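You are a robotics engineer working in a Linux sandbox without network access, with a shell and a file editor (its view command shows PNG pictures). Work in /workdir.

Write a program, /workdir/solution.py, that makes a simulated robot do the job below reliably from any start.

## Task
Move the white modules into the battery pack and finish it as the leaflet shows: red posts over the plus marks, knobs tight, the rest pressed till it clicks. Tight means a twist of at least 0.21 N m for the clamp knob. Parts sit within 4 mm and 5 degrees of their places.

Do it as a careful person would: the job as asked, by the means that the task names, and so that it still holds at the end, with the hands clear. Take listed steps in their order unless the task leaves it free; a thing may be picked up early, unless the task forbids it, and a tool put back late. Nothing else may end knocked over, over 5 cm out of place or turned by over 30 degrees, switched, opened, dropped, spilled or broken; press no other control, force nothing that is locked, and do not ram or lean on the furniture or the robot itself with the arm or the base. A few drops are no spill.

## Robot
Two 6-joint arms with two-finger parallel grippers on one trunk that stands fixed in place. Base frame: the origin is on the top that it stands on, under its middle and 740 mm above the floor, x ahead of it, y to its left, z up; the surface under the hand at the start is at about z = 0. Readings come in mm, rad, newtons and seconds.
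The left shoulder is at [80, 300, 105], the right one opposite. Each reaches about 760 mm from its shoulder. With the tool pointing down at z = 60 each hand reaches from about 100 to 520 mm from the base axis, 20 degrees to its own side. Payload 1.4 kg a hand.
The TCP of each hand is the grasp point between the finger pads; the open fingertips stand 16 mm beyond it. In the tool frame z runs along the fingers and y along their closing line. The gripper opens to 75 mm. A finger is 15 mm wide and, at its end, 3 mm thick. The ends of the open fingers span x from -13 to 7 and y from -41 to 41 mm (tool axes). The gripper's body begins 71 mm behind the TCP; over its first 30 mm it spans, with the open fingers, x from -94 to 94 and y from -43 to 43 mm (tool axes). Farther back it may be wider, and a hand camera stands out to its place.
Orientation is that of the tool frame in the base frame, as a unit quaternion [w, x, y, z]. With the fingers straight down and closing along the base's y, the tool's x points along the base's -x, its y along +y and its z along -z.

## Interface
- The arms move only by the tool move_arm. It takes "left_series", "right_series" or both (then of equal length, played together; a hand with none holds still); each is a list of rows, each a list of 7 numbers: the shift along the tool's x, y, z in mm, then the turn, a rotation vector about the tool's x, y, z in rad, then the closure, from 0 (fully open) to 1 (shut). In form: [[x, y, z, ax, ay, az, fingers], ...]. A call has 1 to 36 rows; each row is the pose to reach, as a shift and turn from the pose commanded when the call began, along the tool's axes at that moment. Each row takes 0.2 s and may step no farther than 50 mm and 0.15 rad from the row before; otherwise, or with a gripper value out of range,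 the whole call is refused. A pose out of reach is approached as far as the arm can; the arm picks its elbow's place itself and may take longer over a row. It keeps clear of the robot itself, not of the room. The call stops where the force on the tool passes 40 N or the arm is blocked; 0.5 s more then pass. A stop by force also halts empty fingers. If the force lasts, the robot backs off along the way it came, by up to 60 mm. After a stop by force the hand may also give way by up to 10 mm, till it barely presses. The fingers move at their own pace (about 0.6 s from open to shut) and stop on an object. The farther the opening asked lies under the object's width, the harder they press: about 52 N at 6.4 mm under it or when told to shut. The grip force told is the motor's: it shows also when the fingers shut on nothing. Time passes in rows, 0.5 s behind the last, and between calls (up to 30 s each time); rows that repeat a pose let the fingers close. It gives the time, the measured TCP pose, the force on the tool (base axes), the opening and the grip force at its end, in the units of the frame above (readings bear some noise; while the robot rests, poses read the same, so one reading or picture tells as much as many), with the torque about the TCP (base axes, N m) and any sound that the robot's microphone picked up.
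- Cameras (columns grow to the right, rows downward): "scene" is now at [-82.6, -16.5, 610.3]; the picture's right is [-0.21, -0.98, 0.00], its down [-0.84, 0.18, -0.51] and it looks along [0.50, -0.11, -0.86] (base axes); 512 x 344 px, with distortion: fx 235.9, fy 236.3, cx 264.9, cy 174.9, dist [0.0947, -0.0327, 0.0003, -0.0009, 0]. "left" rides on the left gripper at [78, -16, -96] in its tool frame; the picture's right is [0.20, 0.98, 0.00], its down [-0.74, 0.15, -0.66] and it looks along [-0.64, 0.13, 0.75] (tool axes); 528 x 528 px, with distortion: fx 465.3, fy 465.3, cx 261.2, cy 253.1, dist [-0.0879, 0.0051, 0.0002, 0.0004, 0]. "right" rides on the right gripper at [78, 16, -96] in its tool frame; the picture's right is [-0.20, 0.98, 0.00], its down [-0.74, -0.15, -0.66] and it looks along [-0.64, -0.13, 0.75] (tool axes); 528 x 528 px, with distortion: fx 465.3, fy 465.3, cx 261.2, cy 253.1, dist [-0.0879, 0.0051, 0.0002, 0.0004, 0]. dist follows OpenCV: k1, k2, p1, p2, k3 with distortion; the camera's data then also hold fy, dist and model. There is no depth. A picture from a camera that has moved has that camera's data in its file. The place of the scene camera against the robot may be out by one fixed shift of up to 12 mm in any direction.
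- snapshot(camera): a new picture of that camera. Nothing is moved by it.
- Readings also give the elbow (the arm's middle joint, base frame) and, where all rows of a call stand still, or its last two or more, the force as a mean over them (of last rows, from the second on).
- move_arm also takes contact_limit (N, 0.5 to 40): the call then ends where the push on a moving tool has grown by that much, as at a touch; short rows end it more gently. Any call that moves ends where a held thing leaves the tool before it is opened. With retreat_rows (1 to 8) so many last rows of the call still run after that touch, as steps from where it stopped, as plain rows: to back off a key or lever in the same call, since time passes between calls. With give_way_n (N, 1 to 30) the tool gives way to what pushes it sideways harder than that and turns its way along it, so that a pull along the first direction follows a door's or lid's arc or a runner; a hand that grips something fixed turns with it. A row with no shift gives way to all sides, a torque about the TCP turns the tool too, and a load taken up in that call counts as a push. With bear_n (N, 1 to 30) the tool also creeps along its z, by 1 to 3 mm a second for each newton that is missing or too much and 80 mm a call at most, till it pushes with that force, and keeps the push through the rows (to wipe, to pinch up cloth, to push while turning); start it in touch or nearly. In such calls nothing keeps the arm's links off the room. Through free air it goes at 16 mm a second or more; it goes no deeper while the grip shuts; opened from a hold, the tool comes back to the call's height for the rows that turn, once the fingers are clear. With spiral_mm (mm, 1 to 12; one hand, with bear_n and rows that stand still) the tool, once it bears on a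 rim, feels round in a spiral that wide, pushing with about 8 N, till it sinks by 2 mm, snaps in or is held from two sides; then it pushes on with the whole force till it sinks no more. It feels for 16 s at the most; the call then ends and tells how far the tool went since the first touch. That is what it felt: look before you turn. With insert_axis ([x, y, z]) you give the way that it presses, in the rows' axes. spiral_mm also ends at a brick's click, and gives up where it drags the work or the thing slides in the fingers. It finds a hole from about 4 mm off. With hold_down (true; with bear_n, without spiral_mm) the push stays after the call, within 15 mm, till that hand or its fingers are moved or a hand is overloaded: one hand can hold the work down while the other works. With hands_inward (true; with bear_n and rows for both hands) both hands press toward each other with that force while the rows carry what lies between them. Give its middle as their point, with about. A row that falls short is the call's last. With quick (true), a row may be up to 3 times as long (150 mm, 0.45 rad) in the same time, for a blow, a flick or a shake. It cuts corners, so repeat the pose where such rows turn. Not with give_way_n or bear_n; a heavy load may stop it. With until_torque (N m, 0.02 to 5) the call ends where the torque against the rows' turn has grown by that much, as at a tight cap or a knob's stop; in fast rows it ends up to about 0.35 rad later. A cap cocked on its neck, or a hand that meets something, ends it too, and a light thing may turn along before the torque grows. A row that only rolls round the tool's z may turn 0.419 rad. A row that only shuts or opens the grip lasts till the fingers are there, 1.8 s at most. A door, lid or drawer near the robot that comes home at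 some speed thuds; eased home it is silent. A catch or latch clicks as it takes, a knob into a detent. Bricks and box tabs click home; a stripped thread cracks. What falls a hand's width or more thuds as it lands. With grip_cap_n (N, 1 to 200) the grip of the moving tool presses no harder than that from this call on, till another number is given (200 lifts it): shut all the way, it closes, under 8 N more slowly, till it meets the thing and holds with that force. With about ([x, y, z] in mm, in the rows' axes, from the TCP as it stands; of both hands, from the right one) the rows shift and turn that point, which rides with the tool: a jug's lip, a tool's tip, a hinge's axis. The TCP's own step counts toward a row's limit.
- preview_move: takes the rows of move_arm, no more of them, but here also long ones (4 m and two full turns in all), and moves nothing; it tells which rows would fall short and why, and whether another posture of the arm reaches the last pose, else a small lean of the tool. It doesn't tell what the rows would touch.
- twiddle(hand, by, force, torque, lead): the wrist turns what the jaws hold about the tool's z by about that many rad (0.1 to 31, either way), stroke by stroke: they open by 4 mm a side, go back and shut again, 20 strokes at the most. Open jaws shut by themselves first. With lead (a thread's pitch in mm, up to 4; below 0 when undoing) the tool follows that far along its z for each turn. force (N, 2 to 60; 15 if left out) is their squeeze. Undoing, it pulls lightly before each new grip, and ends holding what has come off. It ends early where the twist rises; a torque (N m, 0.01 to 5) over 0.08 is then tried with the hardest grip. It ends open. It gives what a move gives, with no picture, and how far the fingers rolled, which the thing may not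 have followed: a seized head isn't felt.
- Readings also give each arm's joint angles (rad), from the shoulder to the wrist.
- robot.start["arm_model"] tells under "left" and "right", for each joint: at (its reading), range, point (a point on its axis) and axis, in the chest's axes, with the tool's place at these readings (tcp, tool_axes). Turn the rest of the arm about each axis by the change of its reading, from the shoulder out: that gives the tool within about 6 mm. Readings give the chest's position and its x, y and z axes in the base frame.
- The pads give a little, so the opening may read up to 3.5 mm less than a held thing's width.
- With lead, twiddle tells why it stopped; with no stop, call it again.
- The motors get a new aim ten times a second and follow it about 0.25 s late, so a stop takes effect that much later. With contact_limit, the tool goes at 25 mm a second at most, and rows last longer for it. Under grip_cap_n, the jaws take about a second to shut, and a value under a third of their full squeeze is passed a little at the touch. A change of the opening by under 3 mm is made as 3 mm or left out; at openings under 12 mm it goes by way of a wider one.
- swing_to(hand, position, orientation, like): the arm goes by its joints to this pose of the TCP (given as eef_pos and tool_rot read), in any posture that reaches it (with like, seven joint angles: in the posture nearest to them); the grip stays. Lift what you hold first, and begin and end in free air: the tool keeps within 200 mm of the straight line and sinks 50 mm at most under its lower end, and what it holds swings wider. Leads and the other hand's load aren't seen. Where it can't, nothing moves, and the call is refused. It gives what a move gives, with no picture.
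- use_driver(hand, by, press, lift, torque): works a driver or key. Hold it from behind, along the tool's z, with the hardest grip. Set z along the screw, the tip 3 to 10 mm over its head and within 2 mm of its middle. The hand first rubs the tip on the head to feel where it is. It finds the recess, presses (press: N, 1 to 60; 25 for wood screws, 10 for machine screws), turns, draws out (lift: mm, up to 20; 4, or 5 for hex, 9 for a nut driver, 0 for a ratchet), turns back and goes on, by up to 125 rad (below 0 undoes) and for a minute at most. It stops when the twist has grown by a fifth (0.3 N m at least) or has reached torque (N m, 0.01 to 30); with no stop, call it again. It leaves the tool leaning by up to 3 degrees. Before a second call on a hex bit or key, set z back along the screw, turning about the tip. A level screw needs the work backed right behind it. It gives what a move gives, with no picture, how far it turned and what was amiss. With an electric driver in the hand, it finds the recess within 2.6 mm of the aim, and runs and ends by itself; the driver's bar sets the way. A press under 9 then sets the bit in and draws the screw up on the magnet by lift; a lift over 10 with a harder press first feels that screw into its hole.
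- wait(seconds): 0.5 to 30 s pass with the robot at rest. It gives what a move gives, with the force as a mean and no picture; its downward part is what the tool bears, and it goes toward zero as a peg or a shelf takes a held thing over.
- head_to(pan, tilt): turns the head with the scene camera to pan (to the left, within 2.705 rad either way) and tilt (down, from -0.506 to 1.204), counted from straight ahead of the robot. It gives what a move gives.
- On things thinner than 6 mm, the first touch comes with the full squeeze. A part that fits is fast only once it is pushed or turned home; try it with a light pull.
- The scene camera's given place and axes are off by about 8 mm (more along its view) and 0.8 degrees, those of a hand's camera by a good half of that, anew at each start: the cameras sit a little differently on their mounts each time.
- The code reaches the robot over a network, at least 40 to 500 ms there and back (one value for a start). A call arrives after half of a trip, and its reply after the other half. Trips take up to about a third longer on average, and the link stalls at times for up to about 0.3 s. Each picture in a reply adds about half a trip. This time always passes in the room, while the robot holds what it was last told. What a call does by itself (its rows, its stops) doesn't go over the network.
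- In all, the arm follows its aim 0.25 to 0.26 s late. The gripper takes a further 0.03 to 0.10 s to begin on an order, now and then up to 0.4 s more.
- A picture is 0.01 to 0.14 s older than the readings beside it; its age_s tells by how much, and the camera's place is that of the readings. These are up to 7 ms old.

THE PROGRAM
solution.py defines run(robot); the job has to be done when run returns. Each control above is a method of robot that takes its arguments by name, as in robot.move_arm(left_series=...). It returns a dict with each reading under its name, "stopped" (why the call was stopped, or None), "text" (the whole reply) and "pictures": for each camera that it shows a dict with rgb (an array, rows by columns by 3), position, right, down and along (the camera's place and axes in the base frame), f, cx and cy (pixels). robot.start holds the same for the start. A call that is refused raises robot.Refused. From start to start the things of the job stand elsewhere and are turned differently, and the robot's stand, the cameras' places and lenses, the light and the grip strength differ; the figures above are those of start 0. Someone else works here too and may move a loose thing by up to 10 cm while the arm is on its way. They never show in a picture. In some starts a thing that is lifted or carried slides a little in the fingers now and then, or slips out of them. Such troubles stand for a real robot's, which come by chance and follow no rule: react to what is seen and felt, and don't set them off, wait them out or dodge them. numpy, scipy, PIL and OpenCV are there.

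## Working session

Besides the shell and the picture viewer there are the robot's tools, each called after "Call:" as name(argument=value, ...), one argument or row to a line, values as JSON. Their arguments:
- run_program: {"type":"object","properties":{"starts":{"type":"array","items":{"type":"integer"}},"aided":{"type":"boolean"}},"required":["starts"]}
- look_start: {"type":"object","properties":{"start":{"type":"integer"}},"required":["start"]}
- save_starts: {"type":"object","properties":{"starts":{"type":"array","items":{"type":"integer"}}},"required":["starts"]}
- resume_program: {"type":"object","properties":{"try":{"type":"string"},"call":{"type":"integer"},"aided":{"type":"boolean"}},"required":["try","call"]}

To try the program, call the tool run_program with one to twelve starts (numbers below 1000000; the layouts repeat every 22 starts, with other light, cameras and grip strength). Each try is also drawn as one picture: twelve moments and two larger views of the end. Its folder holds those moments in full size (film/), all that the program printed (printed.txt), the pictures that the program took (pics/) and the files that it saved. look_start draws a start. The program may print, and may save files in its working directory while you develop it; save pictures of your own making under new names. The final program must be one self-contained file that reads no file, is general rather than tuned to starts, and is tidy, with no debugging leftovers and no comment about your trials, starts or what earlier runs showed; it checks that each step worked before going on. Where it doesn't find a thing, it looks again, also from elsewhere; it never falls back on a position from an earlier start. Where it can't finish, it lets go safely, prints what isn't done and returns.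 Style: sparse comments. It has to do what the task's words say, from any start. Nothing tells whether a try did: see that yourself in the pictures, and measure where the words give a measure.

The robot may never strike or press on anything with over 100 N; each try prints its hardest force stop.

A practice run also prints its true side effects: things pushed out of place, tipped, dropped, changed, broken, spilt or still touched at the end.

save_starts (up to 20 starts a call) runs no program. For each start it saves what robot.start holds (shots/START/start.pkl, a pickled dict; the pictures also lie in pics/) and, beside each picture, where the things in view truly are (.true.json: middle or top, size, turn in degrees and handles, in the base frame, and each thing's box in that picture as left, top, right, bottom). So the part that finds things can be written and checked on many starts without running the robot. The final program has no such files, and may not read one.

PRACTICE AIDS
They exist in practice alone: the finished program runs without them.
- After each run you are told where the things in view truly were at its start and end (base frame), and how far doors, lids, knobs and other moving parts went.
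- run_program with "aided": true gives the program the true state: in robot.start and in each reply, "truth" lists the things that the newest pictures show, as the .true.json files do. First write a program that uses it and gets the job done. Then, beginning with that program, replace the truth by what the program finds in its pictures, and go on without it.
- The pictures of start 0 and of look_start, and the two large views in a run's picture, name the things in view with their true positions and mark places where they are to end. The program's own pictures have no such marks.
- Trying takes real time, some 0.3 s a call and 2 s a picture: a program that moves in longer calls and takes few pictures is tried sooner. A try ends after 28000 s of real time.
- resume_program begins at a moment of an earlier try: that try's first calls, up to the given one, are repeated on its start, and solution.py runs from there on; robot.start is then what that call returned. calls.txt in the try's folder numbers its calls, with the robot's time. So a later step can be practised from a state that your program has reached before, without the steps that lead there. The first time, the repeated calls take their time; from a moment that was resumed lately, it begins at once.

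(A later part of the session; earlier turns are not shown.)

```bash
cd /workdir; cat src/j_job.py src/i_cell.py
```

```text
# Picking a part up and setting it down.

SLIDES = (spread((0.3, 0.1, 0.3), (0.2, 0.6, 0.2)), spread((4, 0.5, 4), (1, 6, 1)), spread((8, 1, 8), (2, 20, 2)))
SEATED = spread((0.4, 0.4, 0.3), (0.3, 0.3, 0.3))
TRIES = ((0, 0), (0, 0), (0, 0), (2, 0), (-2, 0), (0, 0), (0, 2), (0, -2), (4, 0), (-4, 0))
FINGERTIPS = np.array([(0, -20, 10), (0, 20, 10)])


def key_points(kind):
    """Points on a part's foot that have to meet their places."""
    reach = {FRAME: (STUD, 0), LINK: (BAY / 2, 0), MODULE: (25, 58), SPACER: (0, 47), MONITOR: (20, 0), PLUG: (15, 0)}.get(kind, (0, 0))
    return np.array([(s * reach[0], s * reach[1], 0) for s in BOTH])


def heading(T):
    return yaw_of(T @ pose(R=ry(math.pi)))


def top_of(thing):
    return apply(thing.T, thing.shape.hull)[:, 2].max()


class Handler(Cell):
    def __init__(self, robot):
        super().__init__(robot)
        self.attempt = None

    @property
    def held(self):
        return next((thing for thing in self.world.things if thing.hand), None)

    def backed_off(self, hand, T, rise):
        """A pose that much higher, backed along the tool as far as the arm's reach allows."""
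        back = -T[:3, 2] / max(-T[2, 2], 0.7)
        return self.planner.easiest(hand, [shifted(T, rise * (s * back + (1 - s) * Z)) for s in (1, 0.5, 0, 1.5)])

    def lift(self, hand, rise):
        arm = self.arms[hand]
        if self.planner.margin(hand, shifted(arm.tool, (0, 0, rise))) > 0.02:
            arm.move(shifted(arm.tool, (0, 0, rise)), 10, touching=True)
        else:
            arm.follow(rows_through(hand, [arm.posture.q, self.planner.raised(hand, arm.posture.q, arm.reading[2, 3] + rise + 6)]),
                       touching=True)

    def sees(self, hand, thing, view):
        """Whether a thing shows about where it is thought to be; it may have tipped or not have gone all the way in."""
        self.eyes.look(hand, view)
        doubt = spread((4, 4, 2), (6, 6, 4) if thing.kind in (MONITOR, PLUG) or thing.dropped and thing.loose else (1.5, 1.5, 4))
        was = thing.T #dbg
        seen = thing in self.world.things and \
            self.world.best_fit(hand, view, thing, (0 * doubt, doubt), -thing.T[:3, :3] @ thing.shape.middle)
        if seen and thing.kind is FRAME:
            self.eyes.find_ends(hand, view, thing)
        if not seen or self.world.last_merit < 0.4 or angle_between(was, thing.T) > 3 * DEG or np.linalg.norm((was - thing.T)[:3, 3]) > 2.5: dbg('sees', seen, seen and '%.2f' % self.world.last_merit, mmdeg(difference(thing.T, was))) #dbg
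        return seen

    def see_target(self, hand, thing, sd, surely=True):
        self.world.loosen(thing.at, sd)
        view = self.eyes.take(hand)
        if self.sees(hand, thing, view):
            self.mind_way_up(hand, view, thing)
        elif surely or thing not in self.world.things or self.eyes.shown(hand, view, thing)[0] > 0.4:
            self.eyes.lose(thing)
            raise Trouble(f"the {thing} is not where it was")

    def mind_way_up(self, hand, view, thing):
        if self.eyes.is_upended(hand, view, thing):
            raise Slip(f"the {thing} is the other way up")

    def see_load(self, thing, others=()):
        """Fits the held thing, which may have slid, and the things that it is to meet; gives those of them that fit."""
        hand, helper = thing.hand, self.arms[thing.hand].other.hand
        if not self.arms[hand].holds(thing.width):
            raise Slip(f"the {thing} has slipped")
        view = self.eyes.take(hand)
        was = thing.T #dbg
        seen = self.world.best_fit(hand, view, thing, SLIDES, thing.T[:3, 3])
        if self.world.last_merit < 0.4 or np.linalg.norm(apply(thing.T, thing.shape.middle) - apply(was, thing.shape.middle)) > 2.5 or angle_between(was, thing.T) > 3 * DEG: dbg('load %.2f' % self.world.last_merit, mmdeg(difference(thing.T, was))) #dbg
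        fitted = self.eyes.track(hand, view, others)
        if seen:
            self.mind_way_up(hand, view, thing)
        if helper not in self.parked:
            was = inv(self.chassis.T) @ self.world.where(thing) #dbg
            view = self.eyes.take(helper)
            self.eyes.track(helper, view, others)
            seen |= self.world.best_fit(helper, view, thing, (SLIDES[0] * (not seen), *SLIDES[1:]), thing.T[:3, 3])
            if thing.kind is FRAME:
                self.eyes.find_ends(helper, view, thing)
            dbg('helper %.2f' % self.world.last_merit, mmdeg(difference(inv(self.chassis.T) @ self.world.where(thing), was))) #dbg
        thing.unseen = 0 if seen else thing.unseen + 1
        return fitted

    def bring_helper(self, thing):
        """Sets the other hand's camera where it sees the held thing from another side."""
        helper = self.arms[thing.hand].other.hand
        points = apply(self.world.where(thing), key_points(thing.kind))
        target = min(points, key=lambda point: np.linalg.norm(point - arm_foot(helper)))
        across = math.atan2(*self.world.tool(thing.hand)[1::-1, 1]) - math.atan2(*(target - arm_foot(helper))[1::-1])
        T = self.planner.view_pose(helper, target, 230, wrap(across, math.pi))
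        if T is not None:
            self.parked.discard(helper)
            with contextlib.suppress(NoWay):
                self.go(helper, self.arms[helper].joints_for(T))

    def take_hold(self, thing, hand, grasp):
        arm = self.take_up(hand)

        def tool_at(rise=0.0):
            return self.backed_off(hand, thing.T @ grasp.entry, rise)

        self.attempt = (hand, tool_at())
        gap = self.planner.opening(hand, tool_at(), grasp.span, self.planner.obstacles(without=thing))[0]
        dbg('pick', thing, hand, 'lean %.0f gap %.0f' % (math.acos(-tool_at()[2, 2]) / DEG, gap), thing.T[:3, 3], '' if grasp in thing.kind.grasps else 'MAKESHIFT %s %.0f' % (apply(grasp.T, (0, 0, 10)), angle_between(grasp.T, grasp.entry) / DEG)) #dbg
        depth = top_of(thing) - apply(tool_at(), (0, 0, 16))[2]
        arm.closure = 1 - gap / FULL_GAP
        self.travel(hand, tool_at(depth + 35))
        self.see_target(hand, thing, spread((2, 2, 0), (0, 0, 2)), surely=False)
        arm.move(tool_at(depth + 6))
        self.see_target(hand, thing, spread((0.5, 0.5, 0), (0, 0, 0.5)))
        arm.settle(tool_at(depth + 6), FINGERTIPS, 0.3 * (gap - grasp.span), 3)
        arm.move(tool_at(), 10)
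        self.eyes.track(hand, self.eyes.take(hand), [thing])
        if arm.miss(tool_at(), FINGERTIPS) > 7 or not arm.settle(tool_at(), FINGERTIPS, 1.3, 3) < 4:
            raise Trouble(f"the fingers do not get round the {thing}")
        off = mmdeg(difference(inv(tool_at()) @ arm.tool, np.eye(4))) #dbg
        arm.grip(0)
        dbg('at grasp', off, 'gap', arm.posture.gap, grasp.width) #dbg

    def draw_nearer(self, thing, hand, grasp, shift):
        arm = self.arms[hand]
        self.take_hold(thing, hand, grasp)
        before = arm.tool
        arm.move(shifted(before, shift), 8, touching=True)
        arm.grip(min(grasp.span + 14, FULL_GAP))
        thing.T = shifted(thing.T, (arm.tool - before)[:3, 3] * (1, 1, 0))
        arm.move(shifted(arm.tool, 55 * -arm.tool[:3, 2]), 10, touching=True)
        self.see_target(hand, thing, spread((12, 12, 0), (0, 0, 12)))

    def pick(self, thing, hand, grasp):
        arm, world, rise = self.arms[hand], self.world, self.planner.clear_rise(thing, thing.T)
        self.take_hold(thing, hand, grasp)
        if not arm.holds(grasp.width):
            world.loosen(thing.at, spread((4, 4, 0), (0, 0, 6)))
            raise Trouble(f"the {thing} was missed")
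        world.attach(thing, hand, grasp)
        if grasp not in thing.kind.grasps:
            world.loosen(thing.at, spread((2, 0.5, 2), (3, 4, 3)), thing.T[:3, 3])
            thing.setbacks, rise = 1, rise + 15
        self.lift(hand, rise)
        self.see_load(thing)

    def height_over(self, thing, stop):
        return apply(inv(stop.pose()) @ self.world.where(thing), key_points(thing.kind))[:, 2].max()

    def enter(self, thing, stop, has_entered):
        """Lowers the held thing onto a stop, looking and aiming anew till it has gone in."""
        hand, world = thing.hand, self.world
        arm = self.take_up(hand)
        beside = [stop.base] + [t for t in world.things if stop.seat and t.kind.mass and not t.loose] if stop.base else []

        def tool_at(rise):
            return stop.pose(rise) @ inv(thing.T)

        def hover():
            self.travel(hand, tool_at(self.planner.clear_rise(thing, stop.pose()) + 8))
            return self.see_load(thing, beside)

        def off(): #dbg
            return mmdeg(difference(inv(stop.pose()) @ world.where(thing), np.eye(4))) #dbg
        dbg('put', thing, stop.seat and stop.seat.local[:3, 3], 'lean %.0f' % (math.acos(-tool_at(0)[2, 2]) / DEG), stop.pose()[:3, 3]) #dbg
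        self.attempt = (hand, tool_at(0))
        world.shake(beside, 0.7)
        if not hover() and beside:
            dbg('BASE NOT SEEN') #dbg
            self.regain(beside)
            hover()
        arm.push_at = apply(thing.T, thing.shape.middle)
        for attempt, (ahead, aside) in enumerate(TRIES):
            if self.planner.margin(hand, tool_at(0)) < 0.01 or self.planner.opening(hand, tool_at(0), thing.width, self.planner.obstacles())[1] < -2:
                raise Trouble(f"the {thing} has shifted in the fingers")
            aim = rz(heading(arm.tool)) @ (ahead, aside, 0) * (0.7 if thing.kind is FRAME else 1)
            arm.move(shifted(tool_at(stop.mouth + 5), aim), 10)
            if attempt == (0 if thing.kind is FRAME or stop.cost or thing.kind is PLUG and stop.base or thing.unseen else 1):
                self.bring_helper(thing)
            self.see_load(thing, beside)
            if stop.base and thing.unseen > 2:
                raise Trouble(f"the {thing} does not hang as it should")
            if stop.base:
                arm.settle(shifted(tool_at(stop.mouth + 3), aim), apply(thing.T, key_points(thing.kind)), 0.8)
            over = off() #dbg
            arm.sounds.clear()
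            arm.move(shifted(tool_at(-1), aim), 6, push=3)
            dbg('over', over, 'down', off(), arm.sounds) #dbg
            if has_entered():
                return
        raise Trouble(f"the {thing} does not go in")

    def put(self, thing, stop):
        self.enter(thing, stop, lambda: not stop.base or self.height_over(thing, stop) < min(stop.mouth - 3, 8))
        self.let_go(thing, stop)
        if thing.unseen:
            self.eyes.lose(thing)

    def let_go(self, thing, stop):
        hand, world = thing.hand, self.world
        arm = self.take_up(hand)
        gap = self.planner.opening(hand, arm.tool, thing.width, self.planner.obstacles())[0]
        if stop.seat:
            world.detach(thing, stop.pose(), SEATED, world.place(stop.base))
            thing.loose = False
        elif stop.base:
            world.detach(thing, stop.pose(), 2 * SEATED, world.place(stop.base))
        else:
            off = difference(world.where(thing), stop.pose()) * (1, 1, 0, 0, 0, 1)
            world.detach(thing, nudged(stop.pose(), off), spread((2, 2, 0.3), (0.5, 0.5, 2)), world.place(thing))
        arm.relax()
        arm.grip(gap)
        arm.move(self.backed_off(hand, arm.tool, top_of(thing) - apply(arm.tool, (0, 0, 16))[2] + 25), 10)

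    def recover(self):
        """After a mishap: finds out what the hands still hold, and lifts them clear."""
        for hand, arm in self.arms.items():
            thing = arm.posture.held
            if hand in self.parked:
                continue
            if thing and not arm.holds(thing.width):
                self.world.detach(thing, self.world.where(thing), SEATED, None)
                self.eyes.lose(thing)
            with contextlib.suppress(Trouble):
                if arm.push:
                    arm.relax()
                if arm.closure == 1 and not arm.posture.held:
                    arm.grip(arm.posture.gap + 12)
                load = arm.posture.held
                lowest = apply(self.world.where(load), load.shape.hull)[:, 2].min() if load else arm.tool[2, 3] - 16
                if lowest < 115:
                    self.lift(hand, 125 - lowest)


# Both arms and the cameras together: getting about, and finding what is on the table.

PARKED = np.array([1.35, -0.05, 1.0, 1.3, 0.0, 0.0])


class Cell:
    def __init__(self, robot):
        self.robot, self.world = robot, World()
        self.arms = {hand: Arm(robot, self.world, hand) for hand in HANDS}
        self.arms["left"].other, self.arms["right"].other = self.arms["right"], self.arms["left"]
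        self.eyes = Eyes(robot, self.world)
        self.planner = Planner(self.world, self.eyes.ground)
        self.parked, self.started, self.surveyed = set(), False, False

    @property
    def chassis(self):
        return self.world.all(CHASSIS)[0]

    def go(self, hand, q):
        self.arms[hand].follow(self.planner.path(hand, q))

    def park(self, hand):
        if hand not in self.parked:
            self.go(hand, PARKED * (SIDE[hand], 1, 1, 1, 1, 1))
            self.parked.add(hand)

    def take_up(self, hand):
        """Makes a hand the working one, with the other out of its way."""
        self.park(self.arms[hand].other.hand)
        self.parked.discard(hand)
        return self.arms[hand]

    def travel(self, hand, T):
        self.go(hand, self.take_up(hand).joints_for(T))

    def nearer_hand(self, point):
        return "left" if point[1] > 0 else "right"

    def bring_camera(self, point, distance=330.0, aside=0.0, hands=HANDS):
        """Sets a hand's camera where it sees a point; gives that hand, or None where there is no such view."""
        for hand in sorted(hands, key=lambda hand: hand != self.nearer_hand(point)):
            if np.linalg.norm(point - arm_foot(hand)) < 900:
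                self.take_up(hand)
                T = self.planner.view_pose(hand, point, distance, aside)
                with contextlib.suppress(NoWay):
                    if T is not None:
                        self.travel(hand, T)
                        return hand
        return None

    def look_at(self, point, distance=330.0, aside=0.0, hands=HANDS):
        hand = self.bring_camera(point, distance, aside, hands)
        return self.eyes.look(hand) if hand else []

    def scan(self, pans=(0.0, 0.6, -0.6), tilt=1.0):
        for hand in HANDS:
            self.park(hand)
        fitted = []
        for pan in pans:
            self.robot.head_to(pan=pan, tilt=tilt)
            fitted += self.eyes.look("scene")
        return fitted

    def lift_clear(self):
        """Raises both hands from where they start, straight up."""
        for hand, arm in self.arms.items():
            if hand not in self.parked:
                arm.follow(rows_through(hand, [arm.posture.q, self.planner.raised(hand, arm.posture.q, 240)]))

    def calibrate(self, hand):
        middle = apply(self.chassis.T, (0, -24, 10))
        toward = unit((arm_foot(hand) - middle) * (1, 1, 0)) * max(np.linalg.norm(arm_foot(hand) - middle) - 520, 0)
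        for distance, aside in ((400, 0), (300, 0.9), (300, -0.9)):
            self.look_at(middle + toward, distance, aside, [hand])

    def search(self, kinds, patient=True, looks=30):
        """Follows up leads and looks over the table that nothing accounts for, till none of these kinds is missing."""
        eyes, ground = self.eyes, self.eyes.ground
        fresh = np.min([np.linalg.norm(ground.points - arm_foot(hand), axis=-1) for hand in HANDS], axis=0) < 740
        for leaflet in self.world.all(LEAFLET):
            x, y, _ = np.moveaxis(apply(inv(leaflet.T), ground.points), -1, 0)
            fresh &= (np.abs(x) > 235 + 0.4 * y) | (y < -15)
        lost = [eyes.last_seen.pop(kind) for kind in kinds if kind in eyes.last_seen]
        for count in range(looks if patient else 9 * len(lost)):
            wanted = set(kinds) & set(eyes.missing())
            if not wanted:
                break
            if count == 12:
                eyes.lost |= wanted
                self.scan()
            eyes.leads = [(kind, T, score) for kind, T, score in eyes.leads if eyes.lacks(kind) and eyes.is_vacant(kind, T)]
            leads = [3 * score * ground.near(apply(T, kind.shape.middle), 25) for kind, T, score in eyes.leads if kind in wanted]
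            worth = np.max([0.6 * ground.unexplained(self.planner.obstacles()) + 0.01 * ground.outline] + leads, axis=0)
            worth = worth + sum(1.5 * ground.near(point, 130) * ground.outline for point in lost)
            place = ground.points[np.unravel_index((worth * fresh).argmax(), worth.shape)]
            fresh = fresh * (1 - 0.75 * ground.near(place, 80))
            self.look_at(place, 330, (0, 0.8, -0.8)[count % 3])
            dbg('search', [k.name for k in wanted], place) #dbg

    def regain(self, things):
        """Looks for things that may have been moved together, ever farther from where they were."""
        hands = [hand for hand, arm in self.world.arms.items() if not arm.held]
        for shift in (3, 12, 45):
            self.world.shake(things, shift)
            pan = math.atan2(things[0].T[1, 3], things[0].T[0, 3] + 80)
            if things[0] in self.scan([pan]) + self.look_at(things[0].T[:3, 3], hands=hands):
                return
        raise Missing(f"the {things[0]} is not where it was")

    def survey(self):
        for hand in HANDS if not self.started else ():
            self.world.fit(hand, self.eyes.view_of(hand, self.robot.start["pictures"][hand]), None, least=0.45)
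        self.started = True
        self.lift_clear()
        self.scan()
        if not self.world.all(CHASSIS):
            self.scan((0.3, -0.3), 0.85)
            self.search([CHASSIS])
        if not self.world.all(CHASSIS):
            raise Missing("the chassis was not found")
        for hand in HANDS:
            self.calibrate(hand)
        for hand in HANDS:
            self.park(hand)
        self.eyes.drop_guesses()
        self.scan()
        dbg('leaflet', [t.T[:3, 3] for t in self.world.all(LEAFLET)]) #dbg
        self.search(KINDS, looks=12)
        self.surveyed = True
```

```bash
cd /workdir; cat src/h_plan.py
```

```text
# Planning: room for the arm, paths, and the grasps and stopovers that bring a part to its place.

ROOMY, HEADROOM, LEAST_MARGIN = 15.0, 88.0, 0.04
READY = np.array([0.0, -0.35, 1.55, 1.25, 0.0, 0.0])


class Stop:
    """A place for a part; mouth is the height over it at which the part meets the rim of what takes it."""

    def __init__(self, where, turn=0.0, mouth=0.0, base=None, seat=None, cost=0.0):
        self.where, self.turn, self.mouth, self.base, self.seat, self.cost = where, turn, mouth, base, seat, cost

    def pose(self, rise=0.0):
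        return shifted(self.where() @ flat(0, 0, self.turn), (0, 0, rise))


def berth(hand, q, gaps):
    """How far hand and wrist, at these readings, stay outside the room that the robot keeps clear about itself."""
    frames, column = chain(hand, q), arm_foot(hand) * (1, -1, 1)
    tools, shoulder = frames[-1], frames[1]
    fingers = np.vstack([FINGER_BALLS * (1, s, 1, 1) for s in BOTH])
    balls = np.vstack([fingers, HAND_BALLS * (1, SIDE[hand], 1, 1)])
    P = np.einsum("nij,kj->nki", tools[:, :3, :3], balls[:, :3]) + tools[:, None, :3, 3]
    P[:, :4] += np.sign(fingers[:, 1:2]) * (np.reshape(gaps, (-1, 1)) / 2 * tools[:, :3, 1])[:, None]
    least = np.min([np.linalg.norm(F[:, :2, 3] - column[:2], axis=1) for F in frames[3:5]], axis=0) - PARKED_RADIUS - WRIST_RADIUS
    for points, rods in ((P, FIXED_RODS + [(column + 80 * Z, column + 370 * Z, PARKED_RADIUS)]),
                         ((P - shoulder[:, None, :3, 3]) @ shoulder[:, :3, :3], SHOULDER_RODS)):
        for a, b, radius in rods:
            along = np.subtract(b, a)
            off = points - a - np.clip((points - a) @ along / (along @ along), 0, 1)[..., None] * along
            least = np.minimum(least, (np.linalg.norm(off, axis=-1) - balls[:, 3]).min(1) - radius)
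    return least


def turns_of(kind):
    return np.arange(0, 2 * math.pi - 0.01, kind.period if kind.period > 1 else math.pi / 6)


class Planner:
    def __init__(self, world, ground):
        self.world, self.ground = world, ground
        self.failures = []

    def margin(self, hand, T):
        return self.world.rough_joints(hand, T)[1]

    def easiest(self, hand, tools):
        """The first of these poses that is well within reach and clear of the robot, or else the best of them."""
        q, margins = self.world.rough_joints(hand, np.array(tools))
        return tools[np.minimum(np.minimum(margins / 0.12, (berth(hand, q, self.world.arms[hand].gap) - 4) / 12), 1).argmax()]

    def obstacles(self, hand=None, without=None):
        found = [(t.shape, t.T) for t in self.world.things if not t.hand and t is not without] + [(TRUNK, np.eye(4))]
        for other in HANDS if hand else ():
            if other != hand:
                arm = self.world.arms[other]
                frames = self.world.links(other, arm.q)
                found += [(LINKS[0], frames[0])] + list(zip(BERTHS, frames))[1:]
                found += [(arm.held.shape, self.world.where(arm.held))] if arm.held else []
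        return found

    @staticmethod
    def room_for(shape, T, obstacles, most=ROOMY):
        return min([most] + [gap_between(shape, T, other, at, most) for other, at in obstacles])

    @staticmethod
    def hand_parts(T, gap, held):
        return [(fingers_shape(round(gap)), T, 0), (CASING, T, 2)] + ([(held.shape, T @ held.T, 0)] if held else [])

    def lowest(self, T, gap, held):
        return min(apply(at, shape.hull)[:, 2].min() - extra for shape, at, extra in self.hand_parts(T, gap, held))

    def room(self, hand, T, gap, obstacles, held=None, most=ROOMY):
        """The least distance of arm, hand and load from the table and the obstacles; the bulkier parts need more."""
        q = self.world.rough_joints(hand, T)[0]
        frames = self.world.links(hand, q)
        least = min(most, self.lowest(T, gap, held), berth(hand, q[None], gap)[0] - 3)
        for shape, at, extra in self.hand_parts(T, gap, held):
            least = self.room_for(shape, at, obstacles, least + 2.5 * extra) - 2.5 * extra
        if held:
            least = self.room_for(held.shape, T @ held.T, list(zip(LINKS, frames))[:2], least)
        for shape, at in list(zip(LINKS, frames))[2:]:
            least = min(least, apply(at, shape.hull)[:, 2].min() - 8, self.room_for(shape, at, obstacles, least + 8) - 8)
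        return least

    def opening(self, hand, T, width, obstacles):
        """The gap to open to at a grasp, and the room that is then left on the fingers' tighter side."""
        best = (-np.inf, FULL_GAP)
        for gap in np.minimum(width + np.array([20, 14, 10, 7]), FULL_GAP):
            if (gap - width) / 2 > best[0]:
                best = max(best, (min(self.room(hand, T, gap, obstacles, most=8), (gap - width) / 2), float(gap)))
        return best[::-1]

    def clear_rise(self, thing, T):
        obstacles = self.obstacles(without=thing)
        rises = (h for h in range(20, 120, 8) if self.room_for(thing.shape, shifted(T, (0, 0, h)), obstacles) > 7)
        return next(rises, 120)

    def raised(self, hand, q, height):
        """A posture with the tool at that height: straight up as far as that goes, then by the shoulder."""
        T = fk(hand, q)
        for z in np.arange(T[2, 3] + 10, height + 5, 10):
            higher, margin = ik(hand, shifted(T, (0, 0, z - T[2, 3])))
            if margin < 0.08:
                break
            q = higher
        while fk(hand, q)[2, 3] < height - 6 and q[1] > -1.2:
            q = q - (0, 0.02, 0, 0, 0, 0)
        return q

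    def detours(self, hand, start, goal):
        """Postures to go by, the plainest first."""
        low = max(fk(hand, q)[2, 3] for q in (start, goal))
        yield []
        ups = [[self.raised(hand, q, low + h) for q in (start, goal)] for h in (0, 25, 55, 90, 140, 200)]
        yield from ups
        tucked = [np.concatenate([q[:1], READY[1:5], q[5:]]) for q in (start, goal)]
        yield from ([up[0], *tucked, up[1]] for up in ups[2:5:2])
        yield tucked
        rng = self.world.rng
        for _ in range(150):
            ends = [((start, goal), *ups)[k][side] for side, k in enumerate(rng.integers(0, 4, 2))]
            between = np.clip(ends + rng.normal(size=(2, 6)) * (0.5, 0.3, 0.4, 0.4, 0.3, 0.6), Q_LOW + 0.45, Q_HIGH - 0.1)
            yield [ends[0], *between[rng.random(2) < 0.65], ends[1]]

    def path(self, hand, goal):
        """Rows of joint readings from where the arm is to the readings goal, high enough for what may have been moved."""
        arm, obstacles = self.world.arms[hand], self.obstacles(hand)

        def survey(q):
            T = self.world.arm_pose(hand, q, arm.way)
            return self.room(hand, T, arm.gap, obstacles, arm.held), self.lowest(T, arm.gap, arm.held), T[:3, 3]

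        rooms, heights, ends = map(np.array, zip(survey(arm.q), survey(goal)))
        best = (np.inf, None)
        for count, between in enumerate(self.detours(hand, arm.q, goal)):
            rows, lack = rows_through(hand, [arm.q, *between, goal]), 0.0
            for q in rows[:-1]:
                room, height, at = survey(q)
                far = np.linalg.norm(ends - at, axis=1)
                lack = max(lack, min(ROOMY - 1, *(rooms - 2 + 0.2 * far)) - room, 0.2 * (min(HEADROOM, *(heights - 6 + 0.6 * far)) - height))
                lack = lack if room > min(7, *(rooms - 2 + 0.05 * far)) else np.inf
                if lack >= best[0]:
                    break
            best = min(best, (lack, rows), key=lambda option: option[0])
            if best[0] <= 0.3 * max(count - 8, 0):
                return best[1]
        raise NoWay(f"no free way for the {hand} arm")

    def spots(self, thing, most):
        """Free places on the table, the roomiest first."""
        size = np.sort(thing.shape.high - thing.shape.low)[1] / 2
        room = self.ground.room(self.obstacles(without=thing))
        cells = self.ground.points
        usable = (room > size + 14) & (cells[..., 0] > 70) & (cells[..., 0] < 540) & (np.abs(cells[..., 1]) < 560)
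        merit = np.where(usable, np.minimum(room - size, 70) - 0.12 * np.abs(cells[..., 1]), -np.inf)
        found = []
        while len(found) < most and np.isfinite(merit.max()):
            found.append(cells[np.unravel_index(merit.argmax(), merit.shape)])
            merit[np.linalg.norm(cells - found[-1], axis=-1) < 65] = -np.inf
        return found

    def table_stops(self, thing):
        """Places on the table, with the part lying as it is laid out or, less safely, standing on its foot or otherwise."""
        rests = thing.kind.rests
        ways = [(rests[0], 0.0)] + [(rests[-1], 2.5)] * (thing.kind in (MONITOR, PLUG)) + [(T, 2.0) for T in thing.kind.falls * thing.fallen]
        return [Stop(lambda T=flat(*spot[:2], yaw) @ rest: T, cost=cost) for spot in self.spots(thing, 32 if len(ways) < 3 else 16) for rest, cost in ways
                for yaw in np.arange(12) * math.pi / 6]

    def costs(self, tools, grasps, rises, margins):
        """For each pose of a part, hand and grasp: how awkward it is, by the arm's limits, the tool's lean and what has failed."""
        lean = np.arccos(np.clip(-tools[..., 2, 2], -1, 1))
        lowest = np.minimum((tools[..., 2, :3] @ CASING.hull.T).min(-1) - 3, (tools[..., 2, :3] @ fingers_shape(40).hull.T).min(-1))
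        base = np.where((lean < 1.12) & (lowest + tools[..., 2, 3] > 0.5), 1.5 * lean ** 2 + [g.cost for g in grasps], np.inf)
        above = tools.copy()
        above[..., 2, 3] += np.array(rises)[:, None]
        gaps, costs = np.broadcast_to([g.span + 10 for g in grasps], lean.shape), []
        for hand in HANDS:
            q, margin = self.world.rough_joints(hand, tools)
            margin = np.minimum(margin, self.margin(hand, above) + 0.02)
            cost = np.where(margin > margins, base + 30 * np.maximum(0.3 - margin, 0) ** 2 + 60 * np.maximum(0.085 - margin, 0), np.inf)
            near = np.isfinite(cost) & (tools[..., 0, 3] < 380)
            if near.any():
                clear = berth(hand, q[near], gaps[near])
                cost[near] += np.where(clear > 4, np.maximum(22 - clear, 0) ** 2 / 90, np.inf)
            for T in (T for by, T in self.failures if by == hand):
                turn = np.arccos(np.clip((np.sum(tools[..., :3, :3] * T[:3, :3], axis=(-1, -2)) - 1) / 2, -1, 1))
                cost += 2.5 * np.exp(-turn / 0.3 - np.sum((tools[..., :3, 3] - T[:3, 3]) ** 2, axis=-1) / 50 ** 2)
            costs.append(cost)
        return np.stack(costs, 1)

    def possible(self, thing, grasps):
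        """Yields hand and grasp wherever there is reach and room to take a part as it lies, the handiest first."""
        tools = np.array([thing.T @ g.entry for g in grasps]).reshape(1, -1, 4, 4)
        cost, obstacles = self.costs(tools, grasps, [12], LEAST_MARGIN)[0], self.obstacles(without=thing)
        for k in np.argsort(cost, axis=None)[:min(np.isfinite(cost).sum(), 400)]:
            hand, grasp = HANDS[k // len(grasps)], grasps[k % len(grasps)]
            if self.opening(hand, thing.T @ grasp.entry, grasp.span, obstacles)[1] > 0.8:
                yield hand, grasp

    def makeshifts(self, thing, most=30):
        """Grasps off the middle or askew by which a part that lies badly can be taken at all."""
        grasps = [Grasp(g.T, g.width, g.cost + 1 + (skew / 0.2) ** 2, skew, thing.T[2, :3])
                  for g in thing.kind.grasps + thing.kind.makeshifts + thing.kind.rightings * thing.fallen for skew in fan(0.42, 0.14)]
        return [grasp for _, grasp in itertools.islice(self.possible(thing, grasps), most)]

    def drag(self, thing):
        """Hand, grasp and shift by which a part that is out of reach can be drawn nearer, by its far edge or a handle."""
        if min(np.linalg.norm(thing.T[:3, 3] - arm_foot(hand)) for hand in HANDS) < 400:
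            return None
        up, obstacles = thing.T[2, :3], self.obstacles(without=thing)
        grasps = [Grasp(shifted(g.T, -up * abs(tilt) * g.width / 7), g.width, g.cost + (tilt / 0.25) ** 2, tilt, np.cross(g.T[:3, 1], up), 12)
                  for g in thing.kind.makeshifts if g.T[:3, 2] @ up < -0.75 for tilt in fan(0.6, 0.1)] + thing.kind.handles
        spare = min(10, self.room_for(thing.shape, thing.T, obstacles))
        for hand, grasp in self.possible(thing, grasps):
            T, inward = thing.T @ grasp.entry, unit((arm_foot(hand) - thing.T[:3, 3]) * (1, 1, 0))
            shifts = [np.zeros(3)]
            for turn in (0, 0.4, -0.4, 0.8, -0.8):
                for shift in np.arange(10, 121, 10)[:, None] * (rz(turn) @ inward):
                    if (self.room_for(thing.shape, shifted(thing.T, shift), obstacles) < spare
                            or self.margin(hand, shifted(T, shift)) < LEAST_MARGIN
                            or self.room(hand, shifted(T, shift), grasp.span + 7, obstacles) < 0.8):
                        break
                    shifts.append(shift)
            shift = max(shifts, key=inward.dot)
            if shift @ inward > 25:
                return hand, grasp, shift
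        return None

    def route(self, thing, goals, stopovers=()):
        """The cheapest way to one of the goals: its cost, and hand, grasp and stop of its first leg; None if there is none."""
        best = self.search(thing, goals, [])
        if best is None or best[0] > 4:
            stopovers = list(stopovers) + self.table_stops(thing)
            best = self.search(thing, goals, stopovers)
            if not thing.hand and (best is None or best[0] > 6):
                best = self.search(thing, goals, stopovers, self.makeshifts(thing)) or best
        return best

    def search(self, thing, goals, stopovers, makeshifts=()):
        grasps = thing.kind.grasps + thing.kind.rightings * thing.fallen
        plain, ends = len(grasps), slice(1, 1 + len(goals))
        grasps += [Grasp(inv(thing.T), thing.width)] if thing.hand else makeshifts
        stops = [None] + goals + stopovers
        poses = [self.world.where(thing)] + [stop.pose() for stop in stops[1:]]
        tools = np.array(poses)[:, None] @ np.array([g.T for g in grasps])
        tools[0] = poses[0] @ np.array([g.entry for g in grasps])
        rises = [12] + [self.clear_rise(thing, goals[0].pose())] * len(goals) + [25 + stop.mouth for stop in stopovers]
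        margins = np.full(tools.shape[:2], 0.085)
        margins[0] = margins[:, plain:] = LEAST_MARGIN
        puts = self.costs(tools, grasps, rises, margins)
        if thing.kind is KNOB:
            for k, hand in enumerate(HANDS):
                puts[ends, k] += 25 * (1 + tools[ends, :, 2, 2]).clip(0) ** 0.5 + (ik(hand, tools[ends])[0][..., 5] + 1.6).clip(0)
        picks = puts.copy()
        picks[1:, :, plain:] = np.inf
        puts[1:] += np.array([stop.cost for stop in stops[1:]])[:, None, None]
        if thing.hand:
            puts[ends, :, -1] += 5 * thing.setbacks ** 2
            picks[0] = np.inf
            picks[0, HANDS.index(thing.hand), -1] = 0
        else:
            puts[[bool(stop and stop.base) for stop in stops], :, plain:] = np.inf
        picks, puts = picks.reshape(len(stops), -1), puts.reshape(len(stops), -1)
        obstacles, checked = self.obstacles(without=thing), {(0, picks[0].argmin())} if thing.hand else set()
        for _ in range(900):
            total, legs = cheapest(picks, puts, len(goals))
            if not np.isfinite(total):
                return None
            touched = {(node, label) for start, label, stop in legs for node in (start, stop)}
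            if checked.issuperset(touched):
                _, label, stop = legs[0]
                return total, HANDS[label // len(grasps)], grasps[label % len(grasps)], stops[stop]
            for node, label in touched - checked:
                checked.add((node, label))
                hand, k = HANDS[label // len(grasps)], label % len(grasps)
                room = self.opening(hand, tools[node, k], grasps[k].width if node else grasps[k].span, obstacles)[1]
                more = 0.15 * max(6 - room, 0) if room > (-0.5 if thing.hand and k == plain else 0.8) else np.inf
                if node > len(goals) and not stops[node].base:
                    more += 2 * (room < 3)
                    if self.room_for(thing.shape, poses[node], obstacles) < 12:
                        puts[node] = np.inf
                picks[node, label] += more
                puts[node, label] += more
        return None

    def view_pose(self, hand, target, distance, aside=0.0):
        """A free pose of the tool from which its camera sees a point, from about that far and that far round."""
        other = next(name for name in HANDS if name != hand)
        screens = [(TRUNK, np.eye(4)), (CASING, self.world.tool(other))] + list(zip(LINKS, chain(other, self.world.arms[other].q)))
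        arm, mount, obstacles = self.world.arms[hand], self.world.mount(hand), self.obstacles(hand)
        bearing = math.atan2(*(target - arm_foot(hand))[1::-1])
        eye, sight = mount[:3, 3], mount[:3, :3] @ unit((0, -0.2, 1))
        grid = np.meshgrid(fan(3.0, 0.3), fan(0.75, 0.15), fan(0.6, 0.3), (0.7, 0.85, 1, 1.2, 1.5))
        turn, lean, tilt, farther = (values.ravel() for values in grid)
        tools = np.tile(np.eye(4), (len(turn), 1, 1))
        tools[:, :3, :3] = Rotation.from_euler("ZYX", np.column_stack([bearing + turn, math.pi - lean, tilt])).as_matrix()
        tools[:, :3, 3] = target - np.einsum("nij,nj->ni", tools[:, :3, :3], eye + sight * distance * farther[:, None])
        q, margins = self.world.rough_joints(hand, tools)
        costs = np.abs(turn - aside) + 1.5 * np.abs(lean + 0.3) + 3 * np.abs(farther - 1) + 2 * np.abs(tilt)
        usable = np.flatnonzero((margins > 0.1) & (q[:, 0] * SIDE[hand] > -1.75) & (tools[:, 2, 3] > HEADROOM + 30))
        for k in usable[np.argsort(costs[usable])][:300]:
            line = np.linspace(apply(tools[k], eye), target, 20)[:-1]
            own = list(zip(LINKS, chain(hand, q[k])))[:2]
            if all(shape.distance(apply(inv(at), line), 15) > 8 for shape, at in screens + own) and \
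                    self.room(hand, tools[k], arm.gap, obstacles, arm.held, 30) > 25:
                return tools[k]
        return None


def cheapest(picks, puts, goals, stopover=3.0):
    """The cheapest chain of at most four legs from node 0 to one of the next nodes: its cost and (start, label, stop) of each."""
    labels = np.arange(picks.shape[1])
    to = puts[1:1 + goals].argmin(0) + 1
    values, steps = [puts[to, labels]], [(to, None)]
    for _ in range(3 * (len(picks) > 1 + goals)):
        onward = picks + values[-1]
        onward[:1 + goals] = np.inf
        through = puts + onward.min(1)[:, None] + stopover
        to = through.argmin(0)
        values.append(through[to, labels])
        steps.append((to, onward.argmin(1)))
    totals = picks[0] + np.array(values)
    depth, label = np.unravel_index(totals.argmin(), totals.shape)
    legs, start = [], 0
    for to, following in steps[depth::-1]:
        legs.append((start, label, to[label]))
        start, label = to[label], None if following is None else following[to[label]]
    return float(totals.min()), legs


def rows_through(hand, postures):
    """Joint readings, row by row, along straight lines between postures, slowing down at each."""
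    rows = []
    for a, b in zip(postures, postures[1:]):
        poses = [fk(hand, a + s * (b - a)) for s in np.linspace(0, 1, 6)]
        length = sum(max(np.linalg.norm(B[:3, 3] - A[:3, 3]) / 36, angle_between(A, B) / 0.11) for A, B in zip(poses, poses[1:]))
        count = math.ceil(length) + 3
        speed = np.minimum(np.minimum(np.arange(count) + 1, count - np.arange(count) - 0.5), 3)
        rows += [a + s * (b - a) for s in np.cumsum(speed) / speed.sum()] if length > 0.01 else []
    return rows or [postures[-1]]
```

```bash
cd /workdir; cat src/a_base.py | head -60; grep -n "dbg\|CFG\|SPENT\|LAGS\|last_merit" src/[a-w]_*.py | grep -v "#dbg"
```

```text
import contextlib
import functools
import itertools
import math
import numpy as np
import cv2
from scipy.spatial import ConvexHull
from scipy.spatial.transform import Rotation

HANDS = ("left", "right")
SIDE = {"left": 1.0, "right": -1.0}
DEG = math.pi / 180


def rot(v):
    return cv2.Rodrigues(np.asarray(v, float).reshape(3, 1))[0]


def rotvec(R):
    return Rotation.from_matrix(R).as_rotvec()


def rx(a):
    c, s = math.cos(a), math.sin(a)
    return np.array([[1, 0, 0], [0, c, -s], [0, s, c]])


def ry(a):
    c, s = math.cos(a), math.sin(a)
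    return np.array([[c, 0, s], [0, 1, 0], [-s, 0, c]])


def rz(a):
    c, s = math.cos(a), math.sin(a)
    return np.array([[c, -s, 0], [s, c, 0], [0, 0, 1]])


def pose(p=(0, 0, 0), R=None):
    T = np.eye(4)
    T[:3, 3] = p
    if R is not None:
        T[:3, :3] = R
    return T


def flat(x, y, yaw, z=0.0):
    return pose((x, y, z), rz(yaw))


def inv(T):
    return pose(-T[:3, :3].T @ T[:3, 3], T[:3, :3].T)


def apply(T, P):
    return np.asarray(P, float) @ T[:3, :3].T + T[:3, 3]


def shifted(T, d):
    return pose(T[:3, 3] + d, T[:3, :3])
```

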